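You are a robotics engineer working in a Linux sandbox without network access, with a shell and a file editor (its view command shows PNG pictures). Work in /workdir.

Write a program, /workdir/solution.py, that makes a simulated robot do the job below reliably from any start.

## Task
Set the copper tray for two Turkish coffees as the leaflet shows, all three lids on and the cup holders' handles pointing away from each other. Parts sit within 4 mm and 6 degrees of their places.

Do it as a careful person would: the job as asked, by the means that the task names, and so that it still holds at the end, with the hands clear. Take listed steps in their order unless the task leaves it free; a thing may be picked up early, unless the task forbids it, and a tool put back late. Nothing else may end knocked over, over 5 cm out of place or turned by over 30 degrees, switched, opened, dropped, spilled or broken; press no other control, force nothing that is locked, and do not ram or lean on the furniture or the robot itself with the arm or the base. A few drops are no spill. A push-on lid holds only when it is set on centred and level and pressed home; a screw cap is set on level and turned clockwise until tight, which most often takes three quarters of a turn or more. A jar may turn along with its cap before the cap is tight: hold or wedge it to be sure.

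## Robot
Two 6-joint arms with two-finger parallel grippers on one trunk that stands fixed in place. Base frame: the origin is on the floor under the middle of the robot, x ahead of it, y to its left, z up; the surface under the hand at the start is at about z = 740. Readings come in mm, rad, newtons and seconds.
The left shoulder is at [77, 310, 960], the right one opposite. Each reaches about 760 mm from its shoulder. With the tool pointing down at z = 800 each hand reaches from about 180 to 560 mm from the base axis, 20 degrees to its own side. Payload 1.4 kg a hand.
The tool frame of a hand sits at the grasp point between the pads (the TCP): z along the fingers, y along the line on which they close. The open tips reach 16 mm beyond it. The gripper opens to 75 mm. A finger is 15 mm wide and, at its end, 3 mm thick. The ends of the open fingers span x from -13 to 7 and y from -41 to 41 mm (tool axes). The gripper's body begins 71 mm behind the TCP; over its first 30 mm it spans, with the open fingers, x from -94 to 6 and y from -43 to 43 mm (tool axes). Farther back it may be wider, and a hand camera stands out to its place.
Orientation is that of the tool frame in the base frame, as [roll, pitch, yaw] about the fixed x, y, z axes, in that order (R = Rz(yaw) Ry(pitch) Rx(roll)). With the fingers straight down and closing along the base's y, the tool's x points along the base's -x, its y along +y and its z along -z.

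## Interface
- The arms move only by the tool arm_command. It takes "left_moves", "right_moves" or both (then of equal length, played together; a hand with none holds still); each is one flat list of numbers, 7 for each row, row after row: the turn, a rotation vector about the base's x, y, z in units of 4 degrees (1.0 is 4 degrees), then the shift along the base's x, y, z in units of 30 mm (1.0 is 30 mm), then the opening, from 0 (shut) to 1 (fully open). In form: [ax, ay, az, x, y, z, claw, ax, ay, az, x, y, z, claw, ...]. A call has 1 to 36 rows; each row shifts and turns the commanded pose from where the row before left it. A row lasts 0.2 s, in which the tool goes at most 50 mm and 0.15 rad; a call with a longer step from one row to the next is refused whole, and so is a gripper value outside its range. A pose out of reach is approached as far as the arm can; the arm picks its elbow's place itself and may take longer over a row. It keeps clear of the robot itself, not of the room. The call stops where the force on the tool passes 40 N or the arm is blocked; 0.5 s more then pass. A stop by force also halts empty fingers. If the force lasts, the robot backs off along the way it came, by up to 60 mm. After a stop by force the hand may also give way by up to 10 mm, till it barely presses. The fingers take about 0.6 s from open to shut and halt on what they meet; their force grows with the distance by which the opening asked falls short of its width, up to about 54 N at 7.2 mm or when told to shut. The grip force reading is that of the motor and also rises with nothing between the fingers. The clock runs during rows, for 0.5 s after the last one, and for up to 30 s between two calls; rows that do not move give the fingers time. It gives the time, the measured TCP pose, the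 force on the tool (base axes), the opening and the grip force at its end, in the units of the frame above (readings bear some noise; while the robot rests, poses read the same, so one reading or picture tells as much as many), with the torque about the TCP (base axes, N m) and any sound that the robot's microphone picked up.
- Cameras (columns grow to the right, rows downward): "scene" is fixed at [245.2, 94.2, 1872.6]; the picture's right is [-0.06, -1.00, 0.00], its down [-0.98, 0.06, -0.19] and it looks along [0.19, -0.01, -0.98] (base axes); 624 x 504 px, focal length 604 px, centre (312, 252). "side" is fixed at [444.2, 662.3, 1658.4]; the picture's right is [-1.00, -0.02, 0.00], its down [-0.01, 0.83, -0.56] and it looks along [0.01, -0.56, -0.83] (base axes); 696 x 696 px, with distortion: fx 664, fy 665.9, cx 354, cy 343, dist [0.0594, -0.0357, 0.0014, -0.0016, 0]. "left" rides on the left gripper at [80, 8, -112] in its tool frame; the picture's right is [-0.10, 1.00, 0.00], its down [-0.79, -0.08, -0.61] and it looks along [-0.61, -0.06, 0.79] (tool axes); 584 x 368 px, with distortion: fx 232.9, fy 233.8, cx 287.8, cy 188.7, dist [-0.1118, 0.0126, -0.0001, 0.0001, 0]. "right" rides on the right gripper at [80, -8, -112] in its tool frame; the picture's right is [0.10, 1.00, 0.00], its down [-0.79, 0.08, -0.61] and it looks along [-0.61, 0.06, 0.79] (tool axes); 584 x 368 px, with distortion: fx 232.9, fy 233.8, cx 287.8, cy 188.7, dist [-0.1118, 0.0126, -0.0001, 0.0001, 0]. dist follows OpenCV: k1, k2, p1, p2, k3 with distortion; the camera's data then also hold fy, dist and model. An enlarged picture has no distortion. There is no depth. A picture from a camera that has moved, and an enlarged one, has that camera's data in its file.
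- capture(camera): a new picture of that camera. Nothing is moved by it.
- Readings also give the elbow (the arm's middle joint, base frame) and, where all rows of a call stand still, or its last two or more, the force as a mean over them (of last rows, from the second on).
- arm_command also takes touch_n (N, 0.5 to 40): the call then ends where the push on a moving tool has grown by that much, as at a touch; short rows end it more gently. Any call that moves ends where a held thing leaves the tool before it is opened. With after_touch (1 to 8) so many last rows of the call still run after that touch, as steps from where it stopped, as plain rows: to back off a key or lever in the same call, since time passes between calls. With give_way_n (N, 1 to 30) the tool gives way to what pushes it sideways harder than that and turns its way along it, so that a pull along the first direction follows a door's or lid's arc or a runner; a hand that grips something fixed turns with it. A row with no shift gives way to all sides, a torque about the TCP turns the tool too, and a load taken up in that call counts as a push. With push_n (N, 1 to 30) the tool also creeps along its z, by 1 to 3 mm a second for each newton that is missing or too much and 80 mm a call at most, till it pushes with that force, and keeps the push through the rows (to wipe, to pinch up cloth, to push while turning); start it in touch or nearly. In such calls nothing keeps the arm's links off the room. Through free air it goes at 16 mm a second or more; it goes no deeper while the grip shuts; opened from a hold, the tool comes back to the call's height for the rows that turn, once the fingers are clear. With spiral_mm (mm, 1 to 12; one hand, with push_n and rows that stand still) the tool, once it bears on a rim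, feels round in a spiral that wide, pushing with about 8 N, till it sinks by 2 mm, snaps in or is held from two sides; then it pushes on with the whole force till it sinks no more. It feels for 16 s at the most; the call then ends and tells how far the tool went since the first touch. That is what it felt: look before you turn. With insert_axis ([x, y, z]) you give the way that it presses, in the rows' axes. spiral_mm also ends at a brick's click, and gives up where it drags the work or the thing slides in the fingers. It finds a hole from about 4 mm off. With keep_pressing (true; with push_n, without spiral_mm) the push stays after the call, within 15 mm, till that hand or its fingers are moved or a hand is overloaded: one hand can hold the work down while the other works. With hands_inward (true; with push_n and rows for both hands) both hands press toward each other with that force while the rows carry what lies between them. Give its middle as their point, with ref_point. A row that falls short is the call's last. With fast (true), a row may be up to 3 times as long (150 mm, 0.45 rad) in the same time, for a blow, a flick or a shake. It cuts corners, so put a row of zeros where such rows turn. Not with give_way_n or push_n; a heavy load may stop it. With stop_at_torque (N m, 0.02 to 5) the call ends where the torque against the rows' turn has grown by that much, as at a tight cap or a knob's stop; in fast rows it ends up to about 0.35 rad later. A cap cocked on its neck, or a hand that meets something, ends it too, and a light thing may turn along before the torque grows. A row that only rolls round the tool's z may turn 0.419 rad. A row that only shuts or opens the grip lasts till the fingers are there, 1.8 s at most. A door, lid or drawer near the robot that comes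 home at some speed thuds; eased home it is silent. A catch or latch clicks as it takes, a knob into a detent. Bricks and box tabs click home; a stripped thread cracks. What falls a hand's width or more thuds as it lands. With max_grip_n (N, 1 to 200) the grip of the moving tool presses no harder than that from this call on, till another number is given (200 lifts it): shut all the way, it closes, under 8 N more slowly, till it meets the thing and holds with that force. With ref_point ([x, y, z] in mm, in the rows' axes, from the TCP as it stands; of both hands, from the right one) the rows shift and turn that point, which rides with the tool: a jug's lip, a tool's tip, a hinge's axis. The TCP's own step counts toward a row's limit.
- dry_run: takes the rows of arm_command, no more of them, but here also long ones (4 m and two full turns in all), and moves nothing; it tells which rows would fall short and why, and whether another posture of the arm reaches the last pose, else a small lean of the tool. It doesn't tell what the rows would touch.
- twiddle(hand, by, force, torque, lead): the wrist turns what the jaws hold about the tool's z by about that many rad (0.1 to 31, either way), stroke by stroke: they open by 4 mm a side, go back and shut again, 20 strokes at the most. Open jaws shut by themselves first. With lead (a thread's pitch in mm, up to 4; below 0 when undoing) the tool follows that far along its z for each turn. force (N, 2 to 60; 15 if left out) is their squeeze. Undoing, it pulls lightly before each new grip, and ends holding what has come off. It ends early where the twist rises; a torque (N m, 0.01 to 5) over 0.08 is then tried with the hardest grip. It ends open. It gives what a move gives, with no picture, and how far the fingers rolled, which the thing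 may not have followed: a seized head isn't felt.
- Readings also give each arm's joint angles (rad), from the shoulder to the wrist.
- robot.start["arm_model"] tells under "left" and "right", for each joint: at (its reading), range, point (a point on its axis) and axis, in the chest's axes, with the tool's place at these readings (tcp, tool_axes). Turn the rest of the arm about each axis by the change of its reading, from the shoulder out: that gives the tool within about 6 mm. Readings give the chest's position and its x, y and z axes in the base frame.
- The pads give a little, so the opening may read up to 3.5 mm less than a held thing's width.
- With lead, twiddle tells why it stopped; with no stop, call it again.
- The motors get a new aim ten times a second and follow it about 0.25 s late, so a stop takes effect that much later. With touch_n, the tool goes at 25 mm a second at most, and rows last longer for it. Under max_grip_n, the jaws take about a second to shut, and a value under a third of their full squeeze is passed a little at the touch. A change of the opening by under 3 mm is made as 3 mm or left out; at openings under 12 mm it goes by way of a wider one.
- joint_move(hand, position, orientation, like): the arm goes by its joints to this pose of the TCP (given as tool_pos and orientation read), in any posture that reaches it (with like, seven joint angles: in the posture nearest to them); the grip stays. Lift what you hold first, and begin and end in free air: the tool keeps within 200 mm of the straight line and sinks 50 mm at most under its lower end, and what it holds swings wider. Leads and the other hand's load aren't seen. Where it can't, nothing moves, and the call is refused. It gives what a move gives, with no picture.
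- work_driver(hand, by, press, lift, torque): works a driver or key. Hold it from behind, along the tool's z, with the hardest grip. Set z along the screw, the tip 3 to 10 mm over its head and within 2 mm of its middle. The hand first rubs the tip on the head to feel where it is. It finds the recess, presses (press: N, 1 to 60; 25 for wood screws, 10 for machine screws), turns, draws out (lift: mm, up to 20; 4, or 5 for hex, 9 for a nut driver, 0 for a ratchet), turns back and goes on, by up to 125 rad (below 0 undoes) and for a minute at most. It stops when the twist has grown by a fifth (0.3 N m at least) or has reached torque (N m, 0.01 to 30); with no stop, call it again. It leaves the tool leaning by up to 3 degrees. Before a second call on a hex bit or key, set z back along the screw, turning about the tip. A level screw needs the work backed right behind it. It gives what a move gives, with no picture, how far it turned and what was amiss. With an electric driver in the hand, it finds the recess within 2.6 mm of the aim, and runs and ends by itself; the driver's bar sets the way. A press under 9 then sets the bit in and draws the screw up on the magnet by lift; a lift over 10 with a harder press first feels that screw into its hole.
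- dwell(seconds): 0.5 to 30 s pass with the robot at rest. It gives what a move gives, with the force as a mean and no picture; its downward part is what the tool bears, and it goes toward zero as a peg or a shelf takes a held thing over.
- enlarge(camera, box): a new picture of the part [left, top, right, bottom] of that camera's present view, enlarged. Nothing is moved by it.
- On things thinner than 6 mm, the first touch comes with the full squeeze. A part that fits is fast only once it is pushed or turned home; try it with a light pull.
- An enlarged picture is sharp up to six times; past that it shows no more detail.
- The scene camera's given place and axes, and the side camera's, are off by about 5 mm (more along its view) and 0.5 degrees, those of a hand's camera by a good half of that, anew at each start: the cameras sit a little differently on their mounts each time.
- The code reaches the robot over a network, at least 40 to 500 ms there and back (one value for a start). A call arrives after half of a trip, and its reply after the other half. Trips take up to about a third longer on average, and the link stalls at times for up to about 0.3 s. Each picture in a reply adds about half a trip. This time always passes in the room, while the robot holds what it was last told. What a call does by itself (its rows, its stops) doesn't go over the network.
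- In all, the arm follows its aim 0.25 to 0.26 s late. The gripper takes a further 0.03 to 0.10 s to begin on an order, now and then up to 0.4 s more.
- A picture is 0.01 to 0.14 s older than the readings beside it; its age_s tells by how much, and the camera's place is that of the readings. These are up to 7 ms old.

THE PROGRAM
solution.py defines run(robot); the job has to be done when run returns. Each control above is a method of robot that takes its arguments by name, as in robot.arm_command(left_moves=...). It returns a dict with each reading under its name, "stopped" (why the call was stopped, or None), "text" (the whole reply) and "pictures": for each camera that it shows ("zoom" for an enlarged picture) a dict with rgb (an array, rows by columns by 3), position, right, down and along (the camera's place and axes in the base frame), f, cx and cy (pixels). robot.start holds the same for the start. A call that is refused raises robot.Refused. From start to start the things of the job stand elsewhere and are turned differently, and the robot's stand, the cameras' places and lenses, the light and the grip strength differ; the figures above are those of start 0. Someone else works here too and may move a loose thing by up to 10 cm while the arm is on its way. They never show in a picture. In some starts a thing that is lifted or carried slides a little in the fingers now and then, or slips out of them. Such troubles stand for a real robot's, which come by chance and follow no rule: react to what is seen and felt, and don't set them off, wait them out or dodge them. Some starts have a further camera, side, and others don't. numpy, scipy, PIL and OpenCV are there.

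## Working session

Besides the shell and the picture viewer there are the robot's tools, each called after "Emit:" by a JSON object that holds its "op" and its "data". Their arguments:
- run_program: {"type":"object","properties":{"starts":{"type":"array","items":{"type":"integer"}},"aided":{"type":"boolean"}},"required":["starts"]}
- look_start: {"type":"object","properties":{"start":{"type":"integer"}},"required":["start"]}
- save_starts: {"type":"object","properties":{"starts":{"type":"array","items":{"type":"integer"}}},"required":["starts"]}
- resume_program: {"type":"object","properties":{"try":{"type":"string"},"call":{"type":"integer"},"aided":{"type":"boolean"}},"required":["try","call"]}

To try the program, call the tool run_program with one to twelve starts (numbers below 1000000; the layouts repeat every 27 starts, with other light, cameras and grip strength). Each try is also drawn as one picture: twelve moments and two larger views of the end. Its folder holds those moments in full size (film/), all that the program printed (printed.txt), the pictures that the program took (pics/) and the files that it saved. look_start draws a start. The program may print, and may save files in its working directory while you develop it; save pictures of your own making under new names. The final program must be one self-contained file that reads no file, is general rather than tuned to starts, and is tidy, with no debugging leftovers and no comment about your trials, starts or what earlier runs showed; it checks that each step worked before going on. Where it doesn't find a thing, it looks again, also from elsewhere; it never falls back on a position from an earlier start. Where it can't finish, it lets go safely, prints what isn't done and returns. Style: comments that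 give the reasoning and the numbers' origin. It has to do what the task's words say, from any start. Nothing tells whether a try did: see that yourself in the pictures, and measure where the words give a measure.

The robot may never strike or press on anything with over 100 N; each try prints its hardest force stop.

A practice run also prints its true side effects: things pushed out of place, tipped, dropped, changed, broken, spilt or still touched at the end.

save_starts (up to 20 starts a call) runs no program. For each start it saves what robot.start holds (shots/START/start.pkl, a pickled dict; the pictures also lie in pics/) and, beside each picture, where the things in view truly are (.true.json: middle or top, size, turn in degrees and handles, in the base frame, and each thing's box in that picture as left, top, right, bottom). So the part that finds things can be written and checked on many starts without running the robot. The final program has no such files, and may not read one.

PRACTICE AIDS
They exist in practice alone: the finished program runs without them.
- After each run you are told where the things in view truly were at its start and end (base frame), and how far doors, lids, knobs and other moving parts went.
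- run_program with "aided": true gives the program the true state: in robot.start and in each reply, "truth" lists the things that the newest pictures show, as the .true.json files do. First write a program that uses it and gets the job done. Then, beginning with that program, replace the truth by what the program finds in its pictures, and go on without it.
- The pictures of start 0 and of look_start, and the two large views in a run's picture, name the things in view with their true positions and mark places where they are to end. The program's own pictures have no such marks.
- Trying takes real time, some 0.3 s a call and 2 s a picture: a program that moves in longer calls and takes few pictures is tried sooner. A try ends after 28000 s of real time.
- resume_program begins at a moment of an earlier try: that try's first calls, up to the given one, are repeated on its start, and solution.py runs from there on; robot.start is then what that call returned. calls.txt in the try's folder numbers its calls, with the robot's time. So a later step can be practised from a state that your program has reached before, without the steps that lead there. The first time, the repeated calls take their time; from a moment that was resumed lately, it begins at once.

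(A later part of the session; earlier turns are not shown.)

```bash
cd /workdir; cat parts/p7_job.py | head -420
```

```text
# ------------------------------------------------------------------ the job

class Seat:
    """A place of the leaflet: on a ring of the tray, or on the part of another seat."""

    def __init__(self, table, shape, ring, below=None, height=TRAY.floor):
        self.table, self.shape, self.ring, self.below, self.height = table, shape, ring, below, height
        self.part = None

    @property
    def base(self):
        return self.below.part if self.below else self.table.tray

    @property
    def under(self):
        """The parts that bear this seat's, from the top down."""
        return [self.below.part] + self.below.under if self.below else []

    @property
    def centre(self):
        return self.table.tray.pose.out([*TRAY.rings[self.ring][:2], 0])

    @property
    def pose(self):
        """The holders' handles point along the tray, away from its middle."""
        p = (self.base.pose.p if self.below else self.centre) + self.height * UP
        return Pose(p, about_z(self.table.tray.pose.yaw + math.pi * (TRAY.rings[self.ring][0] < 0)))

    def errors(self, part):
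        """How far the part is from sitting here: mm aside, and degrees of its handle."""
        twist = math.degrees(wrap(part.pose.yaw - self.pose.yaw)) if part.shape is HOLDER else 0.0
        return np.linalg.norm((part.middle - self.pose.p)[:2]), abs(twist)

    def blocked_by(self, part):
        return self.shape.distance(self.pose.into(part.pose.out(part.shape.hull_points()))).min() < 3


def leaflet_steps(table):
    """The seats of the leaflet's steps 2 to 8; the tray of step 1 lies ready."""
    bowl = [Seat(table, BOWL, 'bowl')]
    saucers = [Seat(table, SAUCER, 'saucer' + end) for end in '-+']

    def onto(seats, shape, height):
        return [Seat(table, shape, seat.ring, seat, height) for seat in seats]
    holders = onto(saucers, HOLDER, 3.8)
    cups = onto(holders, CUP, 13.9)
    return [bowl, onto(bowl, BOWL_LID, 38.6), [Seat(table, GLASS, 'glass' + end) for end in '-+'],
            saucers, holders, cups, onto(cups, CUP_LID, 39.4)]


def unsure(part, level):
    """The covariance of a part that is known to about so many mm."""
    return spread_of(level, 0.01, 0.01, 1.5 * level) if part.flat else spread_of(level, level, 1.5 * level, 1.5 * level)


GRIP_FORCE = 20.0        # ample for parts of 100 g at most, and far from what would crack porcelain
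TRIES = 25               # of mishaps, after which the job is given up
MOVES = 45               # twelve are needed when nothing has to be set down on the way


class Job:
    def __init__(self, robot):
        self.robot, self.table, self.steps = robot, None, []
        self.arms = [Arm(robot, 1), Arm(robot, -1)]
        self.stale = True              # the map has to be made anew before the next move
        self.mishaps = []              # those since a part was last set on its seat
        self.moves = 0

    @property
    def seats(self):
        return [seat for step in self.steps for seat in step]

    @property
    def riders(self):
        return [seat.part for seat in self.seats if seat.part]

    @property
    def loose_parts(self):
        return [part for part in self.table.parts if part not in self.riders]

    # -------------------------------------------------------------- going about

    def travel(self, arm, goal):
        for other in self.arms:
            if other is not arm:
                self.park(other)
        arm.follow(way_to(self.table, arm, goal))

    def park(self, arm):
        """Beside the table, where the arm hides nothing from the scene camera."""
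        if not arm.parked:
            arm.follow(way_to(self.table, arm, Pose([150, 560 * arm.side, 1000], lean(1.2 * arm.side, 0))))
            arm.parked = True

    # -------------------------------------------------------------- looking from above

    def survey(self):
        """Finds the tray and all the parts with the scene camera, and what it misses with the hands'."""
        for arm in self.arms:
            self.park(arm)
        wide = View(self.robot.start['pictures']['scene'])
        w, h = (wide.size // 3).tolist()
        view = View(stitched([self.robot.enlarge(camera='scene', box=[i * w, j * h, i * w + w, j * h + h])
                              ['pictures']['zoom'] for i in range(3) for j in range(3)]))

        def closer(point):
            return enlarged(self.robot, 'scene', wide, point, 70)
        if self.table is None:
            self.table = Table(Ground(view), find_tray(view))
            self.steps = leaflet_steps(self.table)
        else:
            self.table.ground = Ground(view)
            self.follow_tray(view)
            self.recheck(closer)
        for upright in (True, False):
            if self.table.missing():
                self.table.search(view, closer, upright)
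        for arm in self.arms:
            self.scout(arm)
        self.stale = False

    def follow_tray(self, view):
        """Fits the tray, and looks for it anew if it has been moved.  What stands on it goes along."""
        table, tray = self.table, Thing(TRAY, self.table.tray.pose)
        for anew in (False, True):
            if anew:
                tray = find_tray(view, like=table.tray)
            screens = [Thing(part.shape, tray.pose * table.tray.pose.inverse() * part.pose) for part in self.riders]
            fit([view], [tray], [loose(tray, 3, 0.01, 0.01, 1)], [6, 4, 2.5, 1.5], screens)
            if tray.score > FOUND:
                for part in self.riders:
                    part.pose = tray.pose * table.tray.pose.inverse() * part.pose
                table.tray.pose = tray.pose
                return
        raise Trouble('the tray is not found')

    def recheck(self, closer):
        """Forgets the parts that are no longer where they were, and frees the seats of those that are off."""
        table = self.table
        for ring in TRAY.rings:
            stack, borne = [seat for seat in self.seats if seat.ring == ring and seat.part], False
            view = stack and closer(stack[-1].part.middle)
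            for seat in stack[::-1]:
                # What bears a well seated part is in its place, but a holder may still be turned.
                if borne and seat.shape is not HOLDER or self.sits(seat, view, borne):
                    borne = True
                else:
                    for upper in stack[stack.index(seat):]:
                        upper.part = None
                    borne = False
        for part in self.loose_parts:
            zoom = closer(part.middle)
            if zoom.shows(part.middle, 40)[0]:
                if table.on_tray(part.middle):     # it may stand on another part, so its height is kept
                    fit([zoom], [part], [loose(part, 3, 0.3, 3, 5)], [5, 3, 1.5], table.parts)
                else:
                    table.rest(zoom, part, table.parts)
                if part.score < FOUND and (part.seen > 25 or not table.on_tray(part.middle)):
                    table.parts.remove(part)
            elif part.doubted:
                table.parts.remove(part)

    def sits(self, seat, view, covered):
        """Whether the view shows the seat's part well seated.  From above, only a lid tells its tilt,
        by its knob; other parts that are not down in their places show it by standing aside."""
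        part, known, lid = seat.part, seat.part.pose, seat.shape.knob is not None
        spread = spread_of(0.3 if covered else 2, 0.01, 4 if lid else 0.01, 4)
        fit([view], [part], [Freedom([part], part.middle, spread)], [5, 3, 2, 1.5], self.table.parts, step=2.0)
        aside, twist = seat.errors(part)
        part.flat = part.score > 0.3 and aside < 3.8 and twist < 5 and part.tilt < 4.5
        if part.flat:
            part.pose = Pose([*part.pose.p[:2], known.p[2]], about_z(part.pose.yaw))
        return part.flat

    # -------------------------------------------------------------- looking with a hand

    def scout(self, arm):
        """Looks for missing parts over the arm's half of the table, from the outer side inward."""
        table = self.table
        for bearing in np.radians([25, -15, -55]) * arm.side:
            if not table.missing():
                return
            self.align(arm)
            p = shoulder(arm.side) + 270 * direction(bearing, math.pi / 2)
            self.travel(arm, Pose([*p[:2], 950], lean(bearing, -0.15)))
            ahead = np.array([*p[:2], TABLE]) + 150 * direction(bearing, math.pi / 2)
            self.look(arm, ahead, {}, astray=40)
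            wide = arm.views(ahead, 75)[1]
            for upright in (True, False):
                if table.missing():
                    table.search(wide, lambda point: enlarged(self.robot, arm.name, wide, point, 70), upright,
                                 [Thing(HandShape(arm.gap), arm.tool)])

    def align(self, arm):
        """Before its first grasp an arm looks at its own fingers, and at the tray from two sides."""
        if arm.aligned:
            return
        toward = self.table.tray.middle - shoulder(arm.side)
        bearing = math.atan2(toward[1], toward[0])
        arm.opening = OPEN
        for reach, twist, tilt, height in ((340, 0.0, 0.0, 940), (430, -0.7 * arm.side, 0.3, 900)):
            p = shoulder(arm.side) + reach * direction(bearing - 0.25 * twist, math.pi / 2)
            self.travel(arm, Pose([*p[:2], height], lean(bearing + twist, tilt)))
            arm.calibrated = arm.calibrated or arm.calibrate()
            if not self.look(arm, self.table.tray.middle, {}, astray=50):
                raise Trouble("the hand's camera doesn't find the tray")
        arm.aligned = True

    def look(self, arm, point, targets, astray=0):
        """Fits all that the hand's camera sees near the point.  That tells where the tool truly is,
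        how it holds its load, and where the targets are: things, each with its covariance.
        The picture may be astray mm off the map."""
        views = arm.views(point, 75)
        agreed = self.match(arm, views, point, targets, astray) or self.match(arm, views, point, targets, astray + 15)
        for thing in {*targets, arm.held} - {None, self.table.tray, *self.riders}:
            if thing.score < FOUND:                # it has slid in the fingers, or was mapped from afar
                seek(views[0], thing, [Thing(HandShape(arm.gap), arm.tool)] + self.table.parts,
                     arm.tool if thing is arm.held else None)
                if thing is arm.held:
                    arm.grip = arm.tool.inverse() * thing.pose
                agreed = self.match(arm, views, point, targets, 0)
        return agreed

    def match(self, arm, views, point, targets, astray):
        table, load = self.table, [arm.held] if arm.held else []
        hand = Thing(HandShape(arm.gap), arm.tool)
        arm.update()
        for view in views:
            view.pose = arm.tool * arm.mount
        near = [thing for thing in table.things if thing not in load and (
            thing in targets or max(np.linalg.norm(thing.middle - point) - 170 - 2 * astray,
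                                    np.linalg.norm(thing.middle - views[0].pose.p) - 360 - astray) < thing.shape.bound)]
        group, before = [table.tray] + self.riders, {thing: thing.pose for thing in table.things}
        eye = arm.freedom([hand] + views + load)
        freedoms = [eye, Freedom(group, table.tray.middle, spread_of(1.5, 0.01, 0.01, 0.3))]
        for thing in near + load:
            if thing in load:
                freedoms.append(Freedom(load, arm.tool.p, targets.get(thing, spread_of(1.5, 1.5, 2.5, 2.5))))
            elif thing in targets and thing is not table.tray:
                freedoms.append(Freedom([thing], thing.middle, targets[thing]))
            elif thing not in group:
                freedoms.append(Freedom([thing], thing.middle, unsure(thing, 2)))
        screens = [hand] + near + load
        if astray and near:
            turn_onto(eye, views[1], near, screens, astray)
        doubt = max(math.sqrt(np.trace(f.covariance[:3, :3]) / 3 + 100 ** 2 * f.covariance[3, 3] * (f is eye))
                    for f in freedoms)
        fit(views, near + load, freedoms, np.geomspace(np.clip(2.5 * doubt, 4, 10), 1.5, 5), screens)
        if load and arm.held.score > FOUND:
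            arm.grip = hand.pose.inverse() * arm.held.pose
        agreed = sum((thing.score - 0.35) * thing.seen for thing in near) > -5
        for thing, pose in before.items():
            if not (agreed and (thing in targets or thing in group)):
                thing.pose = pose
        arm.update()
        if agreed:
            arm.learn(eye)
            for thing in near:                     # each is doubted once; the scene camera has the last word
                if (thing.seen > 40 and thing.score < 0.2 and thing not in targets and not thing.doubted
                        and np.linalg.norm(thing.middle - views[0].pose.p) < 300):
                    thing.doubted = self.stale = True
        return agreed

    # -------------------------------------------------------------- choosing what to do

    def choose(self, seats):
        """The next move of a step, and its seat.  Each of two like parts goes to the seat that
        suits both best.  What is in the way is put aside first."""
        shape = seats[0].shape
        parts = [part for part in self.loose_parts if part.shape is shape]
        for seat in seats:
            for part in sorted(self.loose_parts, key=lambda part: -part.middle[2]):
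                if seat.blocked_by(part):
                    if part.shape is not shape:
                        return self.aside(part), None
                    parts, seats = [part], [seat]
        if not parts:
            raise Trouble(f'no {shape.name} is found')
        for relays in (False, True):
            moves = {(part, seat): first_move(self.table, self.arms, part, seat.pose, relays)
                     for part in parts for seat in seats}
            pairs = min((list(zip(parts, order)) for order in (seats, seats[::-1])),
                        key=lambda pairs: sum(min(moves[pair].cost, 99) for pair in pairs))
            part, seat = min(pairs, key=lambda pair: moves[pair].cost)
            if moves[part, seat].cost < RELAY + 2:
                break
        if self.topmost(part) is not part:
            return self.aside(part), None
        if np.isfinite(moves[part, seat].cost):
            return moves[part, seat], seat
        for other in sorted(self.loose_parts, key=lambda other: np.linalg.norm(other.middle - part.middle))[1:]:
            if np.linalg.norm(other.middle - part.middle) < 130:
                return self.aside(other), None
        raise Trouble(f'no grasp takes the {shape.name} to its place')

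    def topmost(self, part):
        """The highest of the parts that stand in or on this one, or itself."""
        return max((other for other in self.loose_parts
                    if np.linalg.norm((other.middle - part.middle)[:2]) < part.shape.radius - 5),
                   key=lambda other: other.middle[2])

    def aside(self, part):
        move = first_move(self.table, self.arms, self.topmost(part), None)
        if not np.isfinite(move.cost):
            raise Trouble(f'a {move.part.shape.name} is in the way and cannot be moved')
        return move

    # -------------------------------------------------------------- taking and setting down

    def take(self, move):
        arm, part, hold = move.arm, move.part, HOLDS[move.part.shape]

        def over(distance):
            pose = part.pose * move.stance.open * move.grip
            return pose.shifted(distance * away(part.shape, pose.R))

        def find(level):
            if not self.look(arm, part.middle, {part: unsure(part, level)}) or part.score < FOUND or self.stale:
                part.doubted = True
                raise Trouble(f'the {part.shape.name} or a thing near it is not where it was')
        arm.opening, arm.busy_with = hold.opening, part.shape
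        self.travel(arm, over(HOVER))
        find(4)
        arm.line(over(20), 12)
        find(2)
        arm.line(over(0), 7)
        find(1.5)
        for _ in range(4):
            miss = over(0).p - arm.tool.p
            if np.linalg.norm(miss[:2]) > 1.2:
                arm.trim(arm.tool.p, miss, np.zeros(3))
            elif abs(miss[2]) > 1.5:
                arm.line(arm.tool.shifted(miss), 4)
        grip, held_at = arm.tool.inverse() * part.pose, part.pose * move.stance.shut * move.grip
        arm.fingers(0, max_grip_n=GRIP_FORCE)
        if not hold.fits(arm.gap):
            raise Trouble(f'the fingers closed to {arm.gap:.0f} mm on the {part.shape.name}')
        if part.shape is SAUCER:                           # the pinch turns its wall between the pads
            grip = Pose(move.grip.inverse().p + [grip.p[0] - (move.stance.open * move.grip).inverse().p[0], 0, 0],
                        move.grip.R.T)
        grip.p[1] = move.grip.inverse().p[1]               # the fingers draw it to their middle
        arm.held, arm.grip, part.flat = part, grip, False
        arm.line(held_at.shifted((15 + hold.entry) * UP), 8)
        self.look(arm, part.middle, {part: spread_of(2.5, 2.5, 5, 5)})
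        if part.score < FOUND:
            raise Trouble(f'the {part.shape.name} does not sit in the fingers as it should')

    def stance_for(self, arm, place):
        """The best stance for letting the load go at that place, and its cost."""
        part = arm.held
        stances = TURNS[:1] if part.shape is HOLDER else stances_of(part.shape)
        costs = grasp_costs(self.table, arm, part, place, [arm.grip.inverse()], HOLDS[part.shape].release, stances)[0]
        return costs.min(), stances[costs.argmin()]

    def put(self, arm, seat, relay=None):
        """Sets the load on its seat, or down on the table at the relay pose."""
        part, hold = arm.held, HOLDS[arm.held.shape]
        cost, stance = self.stance_for(arm, relay or seat.pose)
        if not np.isfinite(cost):
            raise Trouble(f'the {part.shape.name} cannot be set down as it is held')
        axes = ((relay or seat.pose) * stance.shut).R @ arm.grip.R.T
        # A tipped saucer goes down 4 mm short, so that the far edge of its foot lands well inside
        # the ring, and is then slid on till that edge all but touches the ring.
        ahead = -((relay or seat.pose) * stance.shut).R[:, 1] * [1, 1, 0] * (stance.slant > 0 and not relay)

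        def place(on=-4.0):
            return ((relay or seat.pose) * stance.shut).shifted(on * ahead)

        def over(height):
            """The tool's pose that has the load so high over its place.  A round part may have any turn."""
            goal, R = place(), axes @ arm.grip.R
            if part.shape is not HOLDER:
                goal = Pose(goal.p, swing(R[:, 2], goal.axis) @ R)
            return goal.shifted(height * UP) * arm.grip.inverse()

        def off(on=-4.0):
            miss = place(on).p - part.pose.p
            return np.linalg.norm(miss[:2]), -miss[2], math.degrees(np.linalg.norm(turn_of(over(0).R @ arm.tool.R.T)))

        def trim(on=-4.0):
            for _ in range(3):
                if off(on)[0] > 0.7 or off(on)[2] > 1:
                    arm.trim(part.pose.p, place(on).p - part.pose.p, turn_of(over(0).R @ arm.tool.R.T))

        def look(base=0.2):
            targets = {} if relay else {thing: spread_of(base, 0.01, 0.01, 0.01) for thing in seat.under}
            seen = self.look(arm, (part.pose.p + place().p) / 2 + 10 * UP, targets)
            if not relay and (not seen or part.score < 0.35):
                raise Trouble(f'the {part.shape.name} or its place is not seen')
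        self.travel(arm, over(hold.entry + 30))
        look(base=1.5)
        for attempt in range(4):
            arm.line(over(hold.entry), 8)
            for _ in range(3):
                look(base=0.5 if attempt else 0.2)
                aside, above, askew = off()
                if aside < (4 if relay else 1.5 if ahead.any() else 1) and (relay or askew < 1.5):
                    break
                if above < hold.entry - 3:
                    arm.line(over(hold.entry), 8)
                trim()
            # The aim lies 3 mm too deep, which the soft arm turns into a push of a newton or two.
            arm.line(arm.tool.shifted(place().p - part.pose.p - 3 * UP), 5, learn=False)
            if ahead.any():
                arm.line(arm.tool.shifted(place(0.8).p - part.pose.p - 2 * UP), 2, learn=False)
            look()
            if ahead.any() and off(0.8)[0] > 1.2:
                trim(0.8)
                look()
            aside, above, askew = off(0.8)
            if above < 3 if relay else aside < 2.2 and above < 2.2 and askew < 3:
                break
        else:
            if above > 7 and not relay:
                raise Trouble(f'the {part.shape.name} does not go down into its place')
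        # The plays of a stack may add up to more than is allowed; a low part can draw it back to the middle.
        if not relay and part.shape in (HOLDER, CUP) and np.linalg.norm((seat.centre - part.pose.p)[:2]) > 2:
            arm.trim(part.pose.p, 0.7 * (seat.centre - part.pose.p), np.zeros(3))
```

```bash
cd /workdir; sed -n 420,510p parts/p7_job.py; cat parts/p3_kin.py parts/p5_arm.py
```

```text
            arm.trim(part.pose.p, 0.7 * (seat.centre - part.pose.p), np.zeros(3))
        self.let_go(arm, stance)
        under = {} if relay else {thing: spread_of(0.7, 0.01, 0.01, 1) for thing in seat.under}
        self.look(arm, part.middle, {part: spread_of(2, 1.5, 3, 3), **under})
        settled = part.score > 0.35 and part.tilt < 3.6 and abs(part.pose.p[2] - (relay or seat.pose).p[2]) < 3.5
        if settled:
            part.flat, part.pose = True, part.shape.resting(part.middle, (relay or seat.pose).p[2], part.pose.yaw)
        arm.line(arm.tool.shifted(25 * away(part.shape, arm.tool.R)), 12)
        arm.busy_with = None
        if not self.look(arm, part.middle, {part: unsure(part, 1.5)}) or part.score < 0.35:
            part.doubted = True
            raise Trouble(f'the {part.shape.name} is not where it was set down')
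        if not relay:
            aside, twist = seat.errors(part)
            if settled and aside < 3.8 and twist < 4:
                seat.part, self.mishaps = part, []

    @staticmethod
    def let_go(arm, stance):
        """Opens the fingers and draws them back.  A saucer's rim rides down on the lower finger."""
        part, grip, arm.held = arm.held, arm.grip, None
        arm.fingers(HOLDS[part.shape].release)
        if stance.slant:
            part.pose = part.pose * stance.shut.inverse()
            arm.line(part.pose * stance.open * grip.inverse(), 4, learn=False)
        arm.line(arm.tool.shifted(20 * away(part.shape, arm.tool.R)), 7, learn=False)

    # -------------------------------------------------------------- the whole of it

    def free_hands(self):
        """After a mishap: sets down what is still held, and draws the hands back."""
        for arm in self.arms:
            if arm.held:
                arm.fingers(0)
                if HOLDS[arm.held.shape].fits(arm.gap):
                    arm.line(arm.tool.shifted(10 * UP), 8, learn=False)
                    places = [pose * stance.open for pose in relay_poses(self.table, arm.held)
                              for stance in (TURNS[::3] if arm.held.shape is HOLDER else TURNS[:1])]
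                    self.put(arm, None, min(places, key=lambda pose: self.stance_for(arm, pose)[0]
                                            + np.linalg.norm(pose.p - arm.tool.p) / 200))
                else:                                      # it has slipped out, and may lie anywhere
                    self.table.parts.remove(arm.held)
                    arm.held = None
            if arm.busy_with:
                arm.fingers(HOLDS[arm.busy_with].release)
                arm.line(arm.tool.shifted(40 * away(arm.busy_with, arm.tool.R)), 10, learn=False)
                arm.busy_with = None

    def open_seats(self):
        """The empty seats of the first step that isn't done."""
        return next((seats for step in self.steps if (seats := [seat for seat in step if not seat.part])), [])

    def work(self):
        """Goes on till a last look from above finds every part on its seat."""
        while self.moves < MOVES:
            if self.stale or not self.open_seats():
                self.survey()
                if not self.open_seats():
                    return
            move, seat = self.choose(self.open_seats())
            if not move.arm.aligned:
                self.align(move.arm)
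                continue
            self.moves += 1
            self.take(move)
            self.put(move.arm, seat, move.relay)


def run(robot):
    job = Job(robot)
    for _ in range(TRIES):
        try:
            job.free_hands()
            job.work()
            break
        except (Trouble, robot.Refused) as trouble:
            print('Trouble:', trouble)
            job.stale = True
            job.mishaps.append(str(trouble))
            if len(job.mishaps) > 6:
                break
            if len(job.mishaps) % 3 == 0:          # the arms' idea of their own places may be at fault
                for arm in job.arms:
                    arm.forget()
    undone = [seat.shape.name for seat in job.seats if not seat.part]
    print('Not done: ' + ', '.join(undone) if undone or not job.seats else 'Done: the tray is set.')


# ------------------------------------------------------------------ the arms' geometry
# Link lengths and ranges are those of robot.start["arm_model"].  The third of the seven
# joint readings is always zero and is left out.  side is +1 for the left arm, -1 for the right.

LOW = np.array([-2.583, -1.536, 0.035, -1.536, 0.035, -2.059])
HIGH = np.array([3.019, 2.059, 3.054, 1.536, 3.107, 2.059])
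DOWN = np.diag([-1.0, 1.0, -1.0])                 # the tool's axes with the fingers straight down
FLANGE = np.array([-44.0, 0.0, -166.3])           # from the last wrist joint to the TCP
UPPER_ARM, FOREARM, WRIST = 264.0, np.array([245.0, 0.0, 60.0]), 74.0


def lean(azimuth, tilt):
    """Tool axes with the fingers tilted from straight down toward the azimuth."""
    return about_z(azimuth) @ turn([0, -tilt, 0]) @ DOWN


def shoulder(side):
    return np.array([60.0, 300.0 * side, 960.0])


def chain(q, side):
    """The tool's pose, and a point on each joint's axis with the axis's direction."""
    R = about_z(-side * q[0])
    points = [shoulder(side), shoulder(side) + 20 * R[:, 0]]
    axes = [-side * UP] + [R[:, 1]] * 3
    for angle, link in ((q[1], UPPER_ARM * UP), (q[2] - math.pi / 2, FOREARM), (q[3] - math.pi / 2, -WRIST * UP)):
        R = R @ turn([0, angle, 0])
        points.append(points[-1] + R @ link)
    axes.append(side * R[:, 0])
    R = R @ turn([side * (q[4] - math.pi / 2), 0, 0]) @ about_z(side * q[5])
    return (Pose(points[-1] + R @ FLANGE, R @ DOWN),
            np.array(points + points[-1:]), np.array(axes + [side * R[:, 2]]))


def joints_for(p, R, side, offsets=np.zeros(6)):
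    """Joint readings for tool poses (any leading dimensions), and their slack: how far the
    nearest joint is from its stop, in rad; below zero where the pose is out of reach."""
    F = R @ DOWN
    d = p - F @ FLANGE - shoulder(side)
    bearing = np.arctan2(d[..., 1], d[..., 0])
    c, s = np.cos(bearing)[..., None], np.sin(bearing)[..., None]
    ahead, across = c * F[..., 0, :] + s * F[..., 1, :], c * F[..., 1, :] - s * F[..., 0, :]
    pitch = np.arctan2(ahead[..., 2], F[..., 2, 2])
    x = np.hypot(d[..., 0], d[..., 1]) - 20 + WRIST * np.sin(pitch)
    z = d[..., 2] + WRIST * np.cos(pitch)
    fore = np.linalg.norm(FOREARM)
    cosine = (x * x + z * z - UPPER_ARM ** 2 - fore ** 2) / (2 * UPPER_ARM * fore)
    bend = np.arccos(np.clip(cosine, -1, 1))
    q1 = np.arctan2(x, z) - np.arctan2(fore * np.sin(bend), UPPER_ARM + fore * np.cos(bend))
    q2 = bend + math.atan2(FOREARM[2], FOREARM[0])
    q = np.stack([-side * bearing, q1, q2, pitch + math.pi - q1 - q2,
                  math.pi / 2 - side * np.arcsin(np.clip(across[..., 2], -1, 1)),
                  side * np.arctan2(across[..., 0], across[..., 1])], axis=-1) - offsets
    # The stretched elbow counts as a stop, too: 0.3 rad before it the wrist has 6 mm to go.
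    stretch = np.where(cosine > 1, 1 - cosine, bend) - max(offsets[2], 0) - 0.3
    return q, np.minimum(np.minimum(q - LOW, HIGH - q).min(axis=-1), stretch)


# ------------------------------------------------------------------ moving an arm

class Trouble(Exception):
    """A step didn't work.  The table is then looked over anew, and the step is tried again."""


OPEN = 75.0
# Friction holds each joint till its command leads by this much (rad), as small steps show.
LEAD = np.array([0.004, 0.0135, 0.010, 0.007, 0.008, 0.006])
# What no offset explains of the tool's true place; it is new after 150 mm of travel.
WANDER = spread_of(1.5, 1.5, 0.35, 0.35)


class Arm:
    """An arm, with a running estimate (a Kalman filter) of where its tool truly is.  The state
    is the six joints' offsets, a shift against the map, and a small rest that wanders."""

    def __init__(self, robot, side):
        self.robot, self.side, self.name = robot, side, 'left' if side > 0 else 'right'
        self.state = np.zeros(15)
        self.forget()
        self.held, self.grip = None, None            # the held part, and its pose in the tool's frame
        self.busy_with = None                        # the shape of the part that the fingers are near
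        self.read = self.aim = self.reading(robot.start)
        self.note(robot.start)
        self.mount = self.read.inverse() * View(robot.start['pictures'][self.name]).pose
        self.opening, self.parked, self.calibrated = self.gap, False, False
        self.heading, self.sag = np.zeros(6), np.zeros(6)      # each joint's last way, and its steady miss

    def forget(self):
        self.doubt = block_diag(np.eye(6) * math.radians(2) ** 2, np.diag([8.0, 8.0, 3.0]) ** 2, WANDER)
        self.aligned = False

    def reading(self, reply):
        return Pose(reply[self.name + '_tool_pos'],
                    Rotation.from_euler('xyz', reply[self.name + '_orientation']).as_matrix())

    def note(self, reply):
        before, self.read, self.gap = self.read, self.reading(reply), reply[self.name + '_finger_gap']
        self.q = joints_for(self.read.p, self.read.R, self.side)[0]
        way = np.linalg.norm(self.read.p - before.p) + 150 * np.linalg.norm(turn_of(self.read.R @ before.R.T))
        kept = np.r_[np.ones(9), np.full(6, math.exp(-way / 150))]
        self.state *= kept
        self.doubt *= np.outer(kept, kept)
        self.doubt[9:, 9:] += (1 - kept[-1] ** 2 + 0.1 * min(way, 1)) * WANDER      # with the gears' play
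        self.update()

    def tool_at(self, q):
        pose = chain(q + self.state[:6], self.side)[0]
        return Pose(pose.p + self.state[6:9] + self.state[9:12], turn(self.state[12:]) @ pose.R)

    def joints(self, p, R):
        """The readings at which the tool is truly at these poses, and their slack."""
        return joints_for(p - self.state[6:9] - self.state[9:12], turn(-self.state[12:]) @ R,
                          self.side, self.state[:6])

    def update(self):
        self.tool = self.tool_at(self.q)
        if self.held:
            self.held.pose = self.tool * self.grip

    def jacobian(self):
        """How the tool shifts and turns with each number of the state."""
        pose, points, axes = chain(self.q + self.state[:6], self.side)
        return np.c_[np.c_[np.cross(axes, pose.p - points), axes].T, np.eye(6)[:, :3], np.eye(6)]

    def freedom(self, members):
        J = self.jacobian()
        return Freedom(members, self.tool.p, J @ self.doubt @ J.T)

    def learn(self, freedom):
        """Takes over what a fit has found out about the tool's place."""
        gain = self.doubt @ self.jacobian().T @ np.linalg.inv(freedom.covariance)
        self.state += gain @ freedom.moved
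        self.doubt -= gain @ (freedom.covariance - freedom.left_over) @ gain.T
        # The joints act on the tool not quite linearly; the rest takes up the difference.
        tool, found = self.tool_at(self.q), freedom.members[0].pose
        self.state[9:] += np.r_[found.p - tool.p, turn_of(found.R @ tool.R.T)]
        self.update()

    def play(self, aims, **options):
        """Commands these poses, one row each."""
        rows, self.parked = [], False
        for aim in aims:
            shift, angle = aim.p - self.aim.p, turn_of(aim.R @ self.aim.R.T)
            n = 1 + int(max(np.linalg.norm(shift) / 49, np.linalg.norm(angle) / 0.148))    # a row's limits
            rows += [[*np.degrees(angle) / 4 / n, *shift / 30 / n, self.opening / OPEN]] * n
            self.aim = aim
        for first in range(0, len(rows), 36):
            moves = {self.name + '_moves': np.ravel(rows[first:first + 36]).tolist()}
            reply = self.robot.arm_command(**moves, **options)
            self.note(reply)
            if reply['stopped'] or 'out of reach' in reply['text']:      # either drops the rows that are left
                self.aim, self.heading = self.read, np.zeros(6)
                raise Trouble(f"the {self.name} arm was stopped: {reply['stopped'] or 'out of reach'}")
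        if np.linalg.norm(self.read.p - self.aim.p) > 45 or np.linalg.norm(turn_of(self.read.R @ self.aim.R.T)) > 0.2:
            self.aim, self.heading = self.read, np.zeros(6)
            raise Trouble(f'the {self.name} arm does not follow')

    def aim_for(self, q):
        return chain(np.clip(q, LOW + 0.02, HIGH - 0.02), self.side)[0]

    def follow(self, path, learn=True):
        """Goes through joint readings, one row each; every joint is led by its friction."""
        aims, last = [], self.q
        for q in path:
            self.heading = np.clip(self.heading + (q - last) / 0.0015, -1, 1)
            aims.append(self.aim_for(q + self.sag + self.heading * LEAD))
            last = q
        self.play(aims + aims[-1:])
        if learn:
            self.sag = np.clip(self.sag + 0.5 * (last - self.q), -0.04, 0.04)

    def line(self, goal, speed, learn=True):
        """Takes the tool straight to a true pose."""
        self.follow(self.readings_for(eased([self.tool, goal], speed)), learn)

    def readings_for(self, poses):
        q = self.joints(np.array([pose.p for pose in poses]), np.array([pose.R for pose in poses]))[0]
        return np.clip(q, LOW + 0.01, HIGH - 0.01)

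    def trim(self, point, shift, angle):
        """Shifts a point that rides with the tool by a few mm, level.  Shoulder and elbow stay: they
        stick and then jump by 3 mm.  A single step swings on, so 0.6 of the lead is enough."""
        shift, angle = (v * min(1, most / (np.linalg.norm(v) + 1e-9)) for v, most in ((shift[:2], 6), (angle, 0.06)))
        J = self.jacobian()[:, :6]
        J[:3] += np.cross(J[3:].T, point - self.tool.p).T
        weights, free = np.array([1, 1, 0.1, 20, 20, 20]), [0, 3, 4, 5]
        J = J * weights[:, None]
        step = np.zeros(6)
        step[free] = np.linalg.lstsq(J[:, free], np.r_[shift, 0, angle] * weights, rcond=None)[0]
        worth = np.abs(step) * np.linalg.norm(J, axis=0) > 0.3
        self.heading = np.where(worth, np.sign(step), self.heading)
        q = np.where(worth, self.q + step + self.sag + 0.6 * self.heading * LEAD,
                     joints_for(self.aim.p, self.aim.R, self.side)[0])
        self.play([self.aim_for(q)] * 2)

    def fingers(self, opening, **options):
        self.opening = min(opening, OPEN)
        self.play([self.aim] * 2, **options)

    def calibrate(self):
        """The camera sits up to 13 mm off its stated place.  The open fingers show where."""
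        picture = self.robot.enlarge(camera=self.name, box=[197, 110, 387, 230])['pictures']['zoom']
        view, hand, found = View(picture), Thing(HandShape(self.gap), Pose()), []
        for along in (-5, 0, 5, 10):
            for aside in (-3, 3):
                view.pose = self.mount.shifted(along * self.mount.axis + [0, aside, 0])
                fit([view], [hand], [Freedom([view], view.pose.p, spread_of(6, 6, 0.3, 0.3))],
                    [6, 3, 1.5, 0.8, 0.6], step=1.5)
                found.append((hand.score, view.pose))
        score, mount = max(found, key=lambda f: f[0])
        if score > 0.6:
            self.mount = mount
        return score > 0.6

    def views(self, point, half):
        """An enlarged picture round the point and a wide one, from where the camera truly is."""
        wide = View(self.robot.capture(camera=self.name)['pictures'][self.name], self.tool * self.mount)
        return [enlarged(self.robot, self.name, wide, point, half), wide]


def eased(poses, speed):
    """Poses for rows along a chain of poses that gather speed and lose it again.  speed is
    in mm a row; a turn counts by the way of a point 250 mm from its axis."""
    steps = [max(np.linalg.norm(b.p - a.p), 250 * np.linalg.norm(turn_of(b.R @ a.R.T)), 1e-6)
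             for a, b in zip(poses, poses[1:])]
    way = np.r_[0, np.cumsum(steps)]
    n = 1 + int(way[-1] / speed + min(2, way[-1] / 10))
    pace = np.minimum(np.minimum(np.arange(1, n + 1), np.arange(n, 0, -1)), 3)
    rows = []
    for at in np.interp(np.cumsum(pace) / pace.sum() * way[-1], way, np.arange(len(way))):
        k = min(int(at), len(steps) - 1)
        a, b = poses[k:k + 2]
        rows.append(Pose(a.p + (at - k) * (b.p - a.p), turn((at - k) * turn_of(b.R @ a.R.T)) @ a.R))
    return rows
```

```bash
cd /workdir; cat parts/p4_table.py
```

```text
# ------------------------------------------------------------------ the map of the table

PARTS = {BOWL: 1, BOWL_LID: 1, GLASS: 2, SAUCER: 2, HOLDER: 2, CUP: 2, CUP_LID: 2}     # from the leaflet
FOUND = 0.45         # a part in plain view scores 0.5 to 0.95, its outline on a bare place under 0.35


class Ground:
    """Heights of all that isn't a part, in cells of 4 mm: the table, the boards, the cloth,
    the leaflet and the robot's own bench."""

    cell, corner, shape = 4.0, np.array([60.0, -800.0]), (235, 400)

    def __init__(self, view):
        self.x, self.y = (np.indices(self.shape) + 0.5) * self.cell + self.corner[:, None, None]
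        points = np.c_[self.x.ravel(), self.y.ravel(), np.full(self.x.size, TABLE + BOARD / 2)]
        uv = view.project(points)[0].reshape(*self.shape, 2)
        shown = view.shows(points, 3).reshape(self.shape)
        data = view.sample(cv2.blur(view.data, (5, 5)), uv)
        # Hues count from the wood's, which fills most of the middle of the table.
        middle = shown & (self.x > 200) & (self.x < 700) & (np.abs(self.y) < 500)
        green = np.where(shown, np.percentile(data[middle, 1], 55) - data[..., 1], 0)
        # The boards are 0.5 greener than it, the cloth about 1; it may go on outside the picture.
        cloth = cv2.morphologyEx(np.uint8(green > 0.76), cv2.MORPH_OPEN, np.ones((7, 7)))
        cloth = cv2.morphologyEx(cloth, cv2.MORPH_CLOSE, np.ones((7, 7)))
        cloth |= cv2.dilate(cloth, np.ones((21, 21))) & np.uint8(~shown)
        self.heights = np.full(self.shape, TABLE, np.float32)
        teal = np.where(shown & (cloth == 0), np.clip(green / 0.2 - 1.8, -1, 1), 0).astype(np.float32)
        for _ in range(2):
            board = self.find_board(teal)
            self.heights[board] = TABLE + BOARD
            teal[board] = -1
        # The heap of cloth is up to 100 mm high and falls off toward its border.
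        inside = cv2.distanceTransform(cv2.dilate(cloth, np.ones((3, 3))), cv2.DIST_L2, 3) * self.cell
        self.heights = np.maximum(self.heights, TABLE + np.minimum(2.5 * inside, 100))
        self.heights = np.maximum(self.heights, TABLE + self.find_leaflet(view, uv, shown & (cloth == 0)))
        self.heights[self.x < 168] = 880                  # the bench that the arms stand on
        self.levels = np.arange(TABLE + 2, 1040, self.cell)
        self.aside = np.array([cv2.distanceTransform(np.uint8(self.heights < z), cv2.DIST_L2, 3).clip(0, 99)
                               for z in self.levels]) * self.cell - self.cell / 2
        step = cv2.morphologyEx(self.heights.astype(np.float32), cv2.MORPH_GRADIENT, np.ones((2, 2)))
        self.level_for = cv2.distanceTransform(np.uint8(step < 1), cv2.DIST_L2, 3) * self.cell

    def find_board(self, teal):
        """The cells of the rectangle of 220 by 290 mm that holds the most teal and has the least round it."""
        best, area = 0.25, np.zeros(self.shape, bool)
        u, v = (np.indices((101, 101)) - 50) * self.cell
        for yaw in np.radians(np.arange(0, 180, 1.5)):
            def beyond(u, v):
                return np.maximum(np.abs(u * math.cos(yaw) + v * math.sin(yaw)) - 145,
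                                  np.abs(v * math.cos(yaw) - u * math.sin(yaw)) - 110)
            d = beyond(u, v)
            kernel = np.clip(-d / 3, -1, 1) * (d < 12) * np.where(d < -12, 0.2, 1)
            scores = cv2.filter2D(teal, -1, np.float32(kernel / np.abs(kernel).sum()), borderType=cv2.BORDER_CONSTANT)
            at = np.unravel_index(scores.argmax(), self.shape)
            if scores[at] > best:
                best, area = scores[at], beyond(self.x - self.x[at], self.y - self.y[at]) < 0
        return area

    def find_leaflet(self, view, uv, shown):
        """Heights of the leaflet: the one large patch of fine print.  It leans back by 37 degrees
        from its lower edge, which lies up to 40 mm before the print."""
        strokes = cv2.morphologyEx(np.ascontiguousarray(view.data[..., 0]), cv2.MORPH_BLACKHAT, np.ones((7, 7)))
        strokes = view.sample(cv2.dilate(np.float32(strokes > 0.2), np.ones((5, 5))), uv)
        behind = shown & (self.x > 600) & (cv2.dilate(self.heights, np.ones((9, 9))) < TABLE + 1)
        dense = cv2.morphologyEx(np.uint8(cv2.blur(strokes * behind, (21, 21)) > 0.15), cv2.MORPH_CLOSE, np.ones((9, 1)))
        count, labels, stats, _ = cv2.connectedComponentsWithStats(cv2.morphologyEx(dense, cv2.MORPH_OPEN, np.ones((9, 31))))
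        if count < 2:
            return 0
        patch = labels == 1 + stats[1:, cv2.CC_STAT_AREA].argmax()
        front = np.percentile(self.x[patch], 2)
        sides = self.y[patch & (self.x < front + 100)]
        across = (self.y > sides.min() - 25) & (self.y < sides.max() + 25)
        return np.clip((self.x - front + 25) / math.tan(math.radians(37)), 0, 280) * across

    def index(self, points):
        cells = ((np.asarray(points)[..., :2] - self.corner) / self.cell).astype(np.intp)
        return np.clip(cells[..., 0], 0, self.shape[0] - 1), np.clip(cells[..., 1], 0, self.shape[1] - 1)

    def distance(self, points):
        i, j = self.index(points)
        level = np.clip((points[..., 2] - TABLE) / self.cell, 0, len(self.levels) - 1).astype(np.intp)
        above = points[..., 2] - self.heights[i, j]
        return np.where(above < 0, above, np.minimum(above, self.aside[level, i, j]))

    def support(self, point, radius):
        """The height that a foot of this radius stands on, and whether that is sure to be level."""
        at = self.index(point)
        if self.level_for[at] > radius + 6 and self.heights[at] < TABLE + BOARD + 1:
            return float(self.heights[at]), True
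        return TABLE + BOARD / 2, False


def find_tray(view, like=None):
    """The tray in the scene picture.  Its rim gives the place.  The rings tell which way round it
    is; if they are covered, it is taken to lie about like before."""
    top = view.facing(np.array([480.0, 50.0, TABLE + 8]), 480, 0.5, along=-UP)
    finder, guesses = Finder(top), []
    for yaw in np.radians(np.arange(0, 180, 3)):
        rows = Thing(TRAY, Pose([480, 50, TABLE], about_z(yaw))).edges(top.pose.p, 2.5)
        score, shift = finder.best(rows[rows[:, 9] == PLAIN], 95)[0]
        guesses.append((score, yaw, top.ray_to(top.size / 2 + shift, TABLE + 8)))
    trays = []
    for _, yaw, point in sorted(guesses, key=lambda g: -g[0])[:3]:
        for flip in (0, math.pi):
            if like is None or math.cos(yaw + flip - like.pose.yaw) >= 0:
                tray = Thing(TRAY, Pose([*point[:2], TABLE], about_z(yaw + flip)))
                fit([view], [tray], [loose(tray, 8, 0.1, 0.05, 4)], [8, 5, 3, 2])
                trays.append(tray)
    return max(trays, key=lambda tray: tray.score + tray.gold)


def turn_to_handle(views, holder, screens):
    """Turns a holder about its axis till the handle lies on the picture's."""
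    start, scores = holder.pose, []
    angles = np.radians(np.arange(0, 360, 5))
    for angle in angles:
        holder.pose = start * Pose(R=about_z(angle))
        rows = holder.edges(views[0].pose.p, 3.0, screens, handle_only=True)
        rows = rows[views[0].shows(rows[:, :3], 3)]
        _, offset, strength, _ = views[0].measure(rows, 3.0) if len(rows) else (0, np.zeros((0, 1)), 0, 0)
        scores.append((strength * np.exp(-0.5 * (offset / 1.5) ** 2)).max(axis=1).sum() / (len(rows) + 6))
    holder.pose = start * Pose(R=about_z(angles[np.argmax(scores)]))


def attitudes(shape, upright):
    """(azimuth, tilt) to look for: standing, also on a board's edge; or every other way to rest."""
    if upright:
        return [(0.0, 0.0)] + [(a, math.radians(18)) for a in np.arange(6) * math.pi / 3]
    return [(a, tilt) for tilt in {round(t * 5) / 5 for t in shape.rests if t > 0.5}
            for a in (np.arange(24) * math.pi / 12 if tilt < 3 else [0.0])]


def guesses(view, point, reach, shapes, upright, count=1):
    """The best places of the shapes' outlines within reach of a point, as (score, part)."""
    finder, found = Finder(view.facing(point, reach + 54, 1.0)), []
    for shape in shapes:
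        for azimuth, tilt in attitudes(shape, upright):
            part = Thing(shape, shape.resting(point, TABLE + BOARD / 2, azimuth, tilt))
            height = part.middle[2]
            part.pose = part.pose.shifted(point - part.middle)
            for score, shift in finder.best(part.edges(view.pose.p, 5.0, with_handle=False), 54, count):
                middle = finder.view.ray_to(finder.view.size / 2 + shift, height)
                found.append((score, Thing(shape, part.pose.shifted(middle - point))))
    return sorted(found, key=lambda guess: -guess[0])


def seek(view, part, screens, tool=None):
    """Looks for a part within 20 mm of where it should show, and keeps the best fit.  One that a
    tool holds may also have swung about the line between the pads."""
    start, finder = part.pose, Finder(view.facing(part.middle, 80, 1.0))
    found = [(part.score, start)]
    for angle in np.radians([0, -12, 12, -25, 25] if tool else [0]):
        part.pose = start.turned(turn(angle * tool.R[:, 1]), tool.p) if tool else start
        shift = finder.best(part.edges(view.pose.p, 4.0, screens), 60)[0][1]
        shift = finder.view.pose.R[:, :2] @ shift
        ray, held_by = unit(part.middle - view.pose.p), tool.R[:, 1] if tool else UP
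        if abs(ray @ held_by) > 0.3:               # it stays between the pads, or on what it stands on
            shift -= ray * (shift @ held_by) / (ray @ held_by)
        part.pose = part.pose.shifted(shift)
        fit([view], [part], [loose(part, 4, 4, 7, 7) if tool or not part.flat else loose(part, 4, 0.1, 0.1, 10)],
            [5, 3, 2, 1.5], screens)
        found.append((part.score, part.pose))
    part.score, part.pose = max(found, key=lambda f: f[0])


def turn_onto(eye, view, things, screens, astray):
    """Turns a hand's camera till its picture, which may be astray mm off, roughly agrees with the map."""
    rows = np.vstack([thing.edges(view.pose.p, 4.0, screens) for thing in things])
    rows = rows[view.shows(rows[:, :3], 10)]
    if len(rows):
        finder = Finder(view.facing(rows[:, :3].mean(axis=0), 210 + astray, 1.0))
        (_, shift), roll = max(((finder.best(rows, 210, 1, roll)[0], roll)
                                for roll in np.radians(np.arange(-(astray // 7), astray // 7 + 1))),
                               key=lambda found: found[0][0])
        angle = finder.view.pose.R @ [*(shift[::-1] * [1, -1] / finder.view.f), -roll]
        eye.apply(np.r_[np.cross(angle, eye.pivot - view.pose.p), angle])


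class Table:
    """Where the tray and the parts are believed to be."""

    def __init__(self, ground, tray):
        self.ground, self.tray, self.parts = ground, tray, []

    @property
    def things(self):
        return [self.tray] + self.parts

    def missing(self):
        return [shape for shape, count in PARTS.items() if sum(p.shape is shape for p in self.parts) < count]

    def on_tray(self, point, margin=0.0):
        return bool(np.all(np.abs(self.tray.pose.into(point)[:2]) < TRAY.half + margin))

    def support(self, part):
        point, radius = (part.pose.p, part.shape.foot) if part.tilt < 35 else (part.middle, part.shape.bound)
        if self.on_tray(point, radius):
            return TABLE + TRAY.floor + 1, False
        return self.ground.support(point, radius)

    def clearance(self, balls, radii, skip=()):
        """The least gap between anything on the table and each set of balls (..., n, 3)."""
        gaps = self.ground.distance(balls)
        low, high = balls.reshape(-1, 3).min(axis=0), balls.reshape(-1, 3).max(axis=0)
        for thing in self.things:
            middle, reach = thing.middle, thing.shape.bound + 70
            if thing not in skip and np.all((middle > low - reach) & (middle < high + reach)):
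                near = np.sum((balls - middle) ** 2, axis=-1) < reach ** 2
                gaps[near] = np.minimum(gaps[near], thing.shape.distance(thing.pose.into(balls[near])))
        return (gaps - radii).min(axis=-1)

    def rest(self, view, part, screens):
        """Fits a part that rests on something.  A far camera can't tell its height, so the part is
        slid along the line of sight till it touches what the map has under it.  Gives its merit."""
        for reaches in ([5, 3], [2.5, 1.5]):
            height, level = self.support(part)
            part.flat = level and part.tilt < 8
            ray = part.middle - view.pose.p
            part.pose = part.pose.shifted(ray * (height + part.shape.drop(part.pose.R) - part.pose.p[2]) / ray[2])
            if part.flat:
                part.pose = part.pose.turned(swing(part.pose.axis, UP), part.middle)
                part.pose.p[2] = height
            freedom = loose(part, 5, 0.2, 0.2) if part.flat else loose(part, 5, 1.5, 10)
            fit([view], [part], [freedom], reaches, screens, with_handle=False)
        if part.shape is HOLDER and part.score > 0.35:
            turn_to_handle([view], part, screens)
        fit([view], [part], [loose(part, 2, 0.2, 0.2 if part.flat else 4, 4)], [1.5, 1], screens, step=2.0)
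        # On a level place a part hardly ever stands aslant.
        return part.score + 0.5 * part.gold - 0.12 * (level and 8 < part.tilt < 35)

    def search(self, view, closer, upright, screens=()):
        """Looks for the missing parts in a picture, patch by patch.  closer(point) gives an enlarged
        picture of a likely spot; the spot goes to the shape that fits it best."""
        found, spots = [], []
        # Within 3.5 degrees of a patch's middle a part looks much the same.
        half = 0.06 * (view.pose.p[2] - TABLE) + 12
        for x in np.arange(200 + half, 860 + half, 2 * half):
            for y in np.arange(-640 + half, 720 + half, 2 * half):
                point = np.array([x, y, TABLE + 30])
                if view.shows(point + half * np.array([[1, 1, 0], [1, -1, 0], [-1, 1, 0], [-1, -1, 0]]), 8).any():
                    found += guesses(view, point, 1.25 * half, self.missing(), upright, 2)
        for score, guess in sorted(found, key=lambda g: -g[0]):
            if score < 0.25 or len(spots) > 24 or not self.missing():
                break
            if (guess.shape in self.missing() and view.shows(guess.middle, 10)[0]
                    and self.ground.distance(guess.middle) > -25 and not self.taken(guess, view)
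                    and all(np.linalg.norm(guess.middle - spot) > 20 for spot in spots)):
                spots.append(guess.middle)
                self.identify(closer(guess.middle), guess.middle, upright, self.parts + list(screens))

    def identify(self, view, point, upright, screens):
        """Adds the part that shows near the point, if it is one that is missing."""
        found = guesses(view, point, 20, PARTS, True) + ([] if upright else guesses(view, point, 20, self.missing(), False))
        tried = {}
        for score, part in sorted(found, key=lambda g: -g[0] - 0.05 * (g[1].tilt < 1)):
            rivals = sum(t.shape is part.shape and (t.tilt < 45) == (part.tilt < 45) for t in tried)
            if rivals < 3 and score > 0.6 * found[0][0]:
                tried[part] = self.rest(view, part, screens)
        part = max(tried, key=tried.get, default=None)
        if part and min(part.score, part.gold) > FOUND and part.shape in self.missing() and not self.taken(part, view):
            self.parts.append(part)

    def taken(self, part, view):
        """Whether a known part, or one of the tray's gold rings, shows where this one is guessed."""
        if any(np.linalg.norm(p.middle - part.middle) < 0.6 * (p.shape.radius + part.shape.radius) for p in self.parts):
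            return True
        rows, eye = part.edges(view.pose.p, 5.0), self.tray.pose.into(view.pose.p)
        rays = self.tray.pose.into(rows[rows[:, 9] != PLAIN, :3]) - eye
        on_floor = (eye + rays * (TRAY.ring_z - eye[2]) / rays[:, 2:])[:, :2]
        return any(np.sum(np.abs(np.linalg.norm(on_floor - (x, y), axis=1) - r) < 3) > 0.38 * len(rays)
                   for x, y, r in TRAY.rings.values())
```

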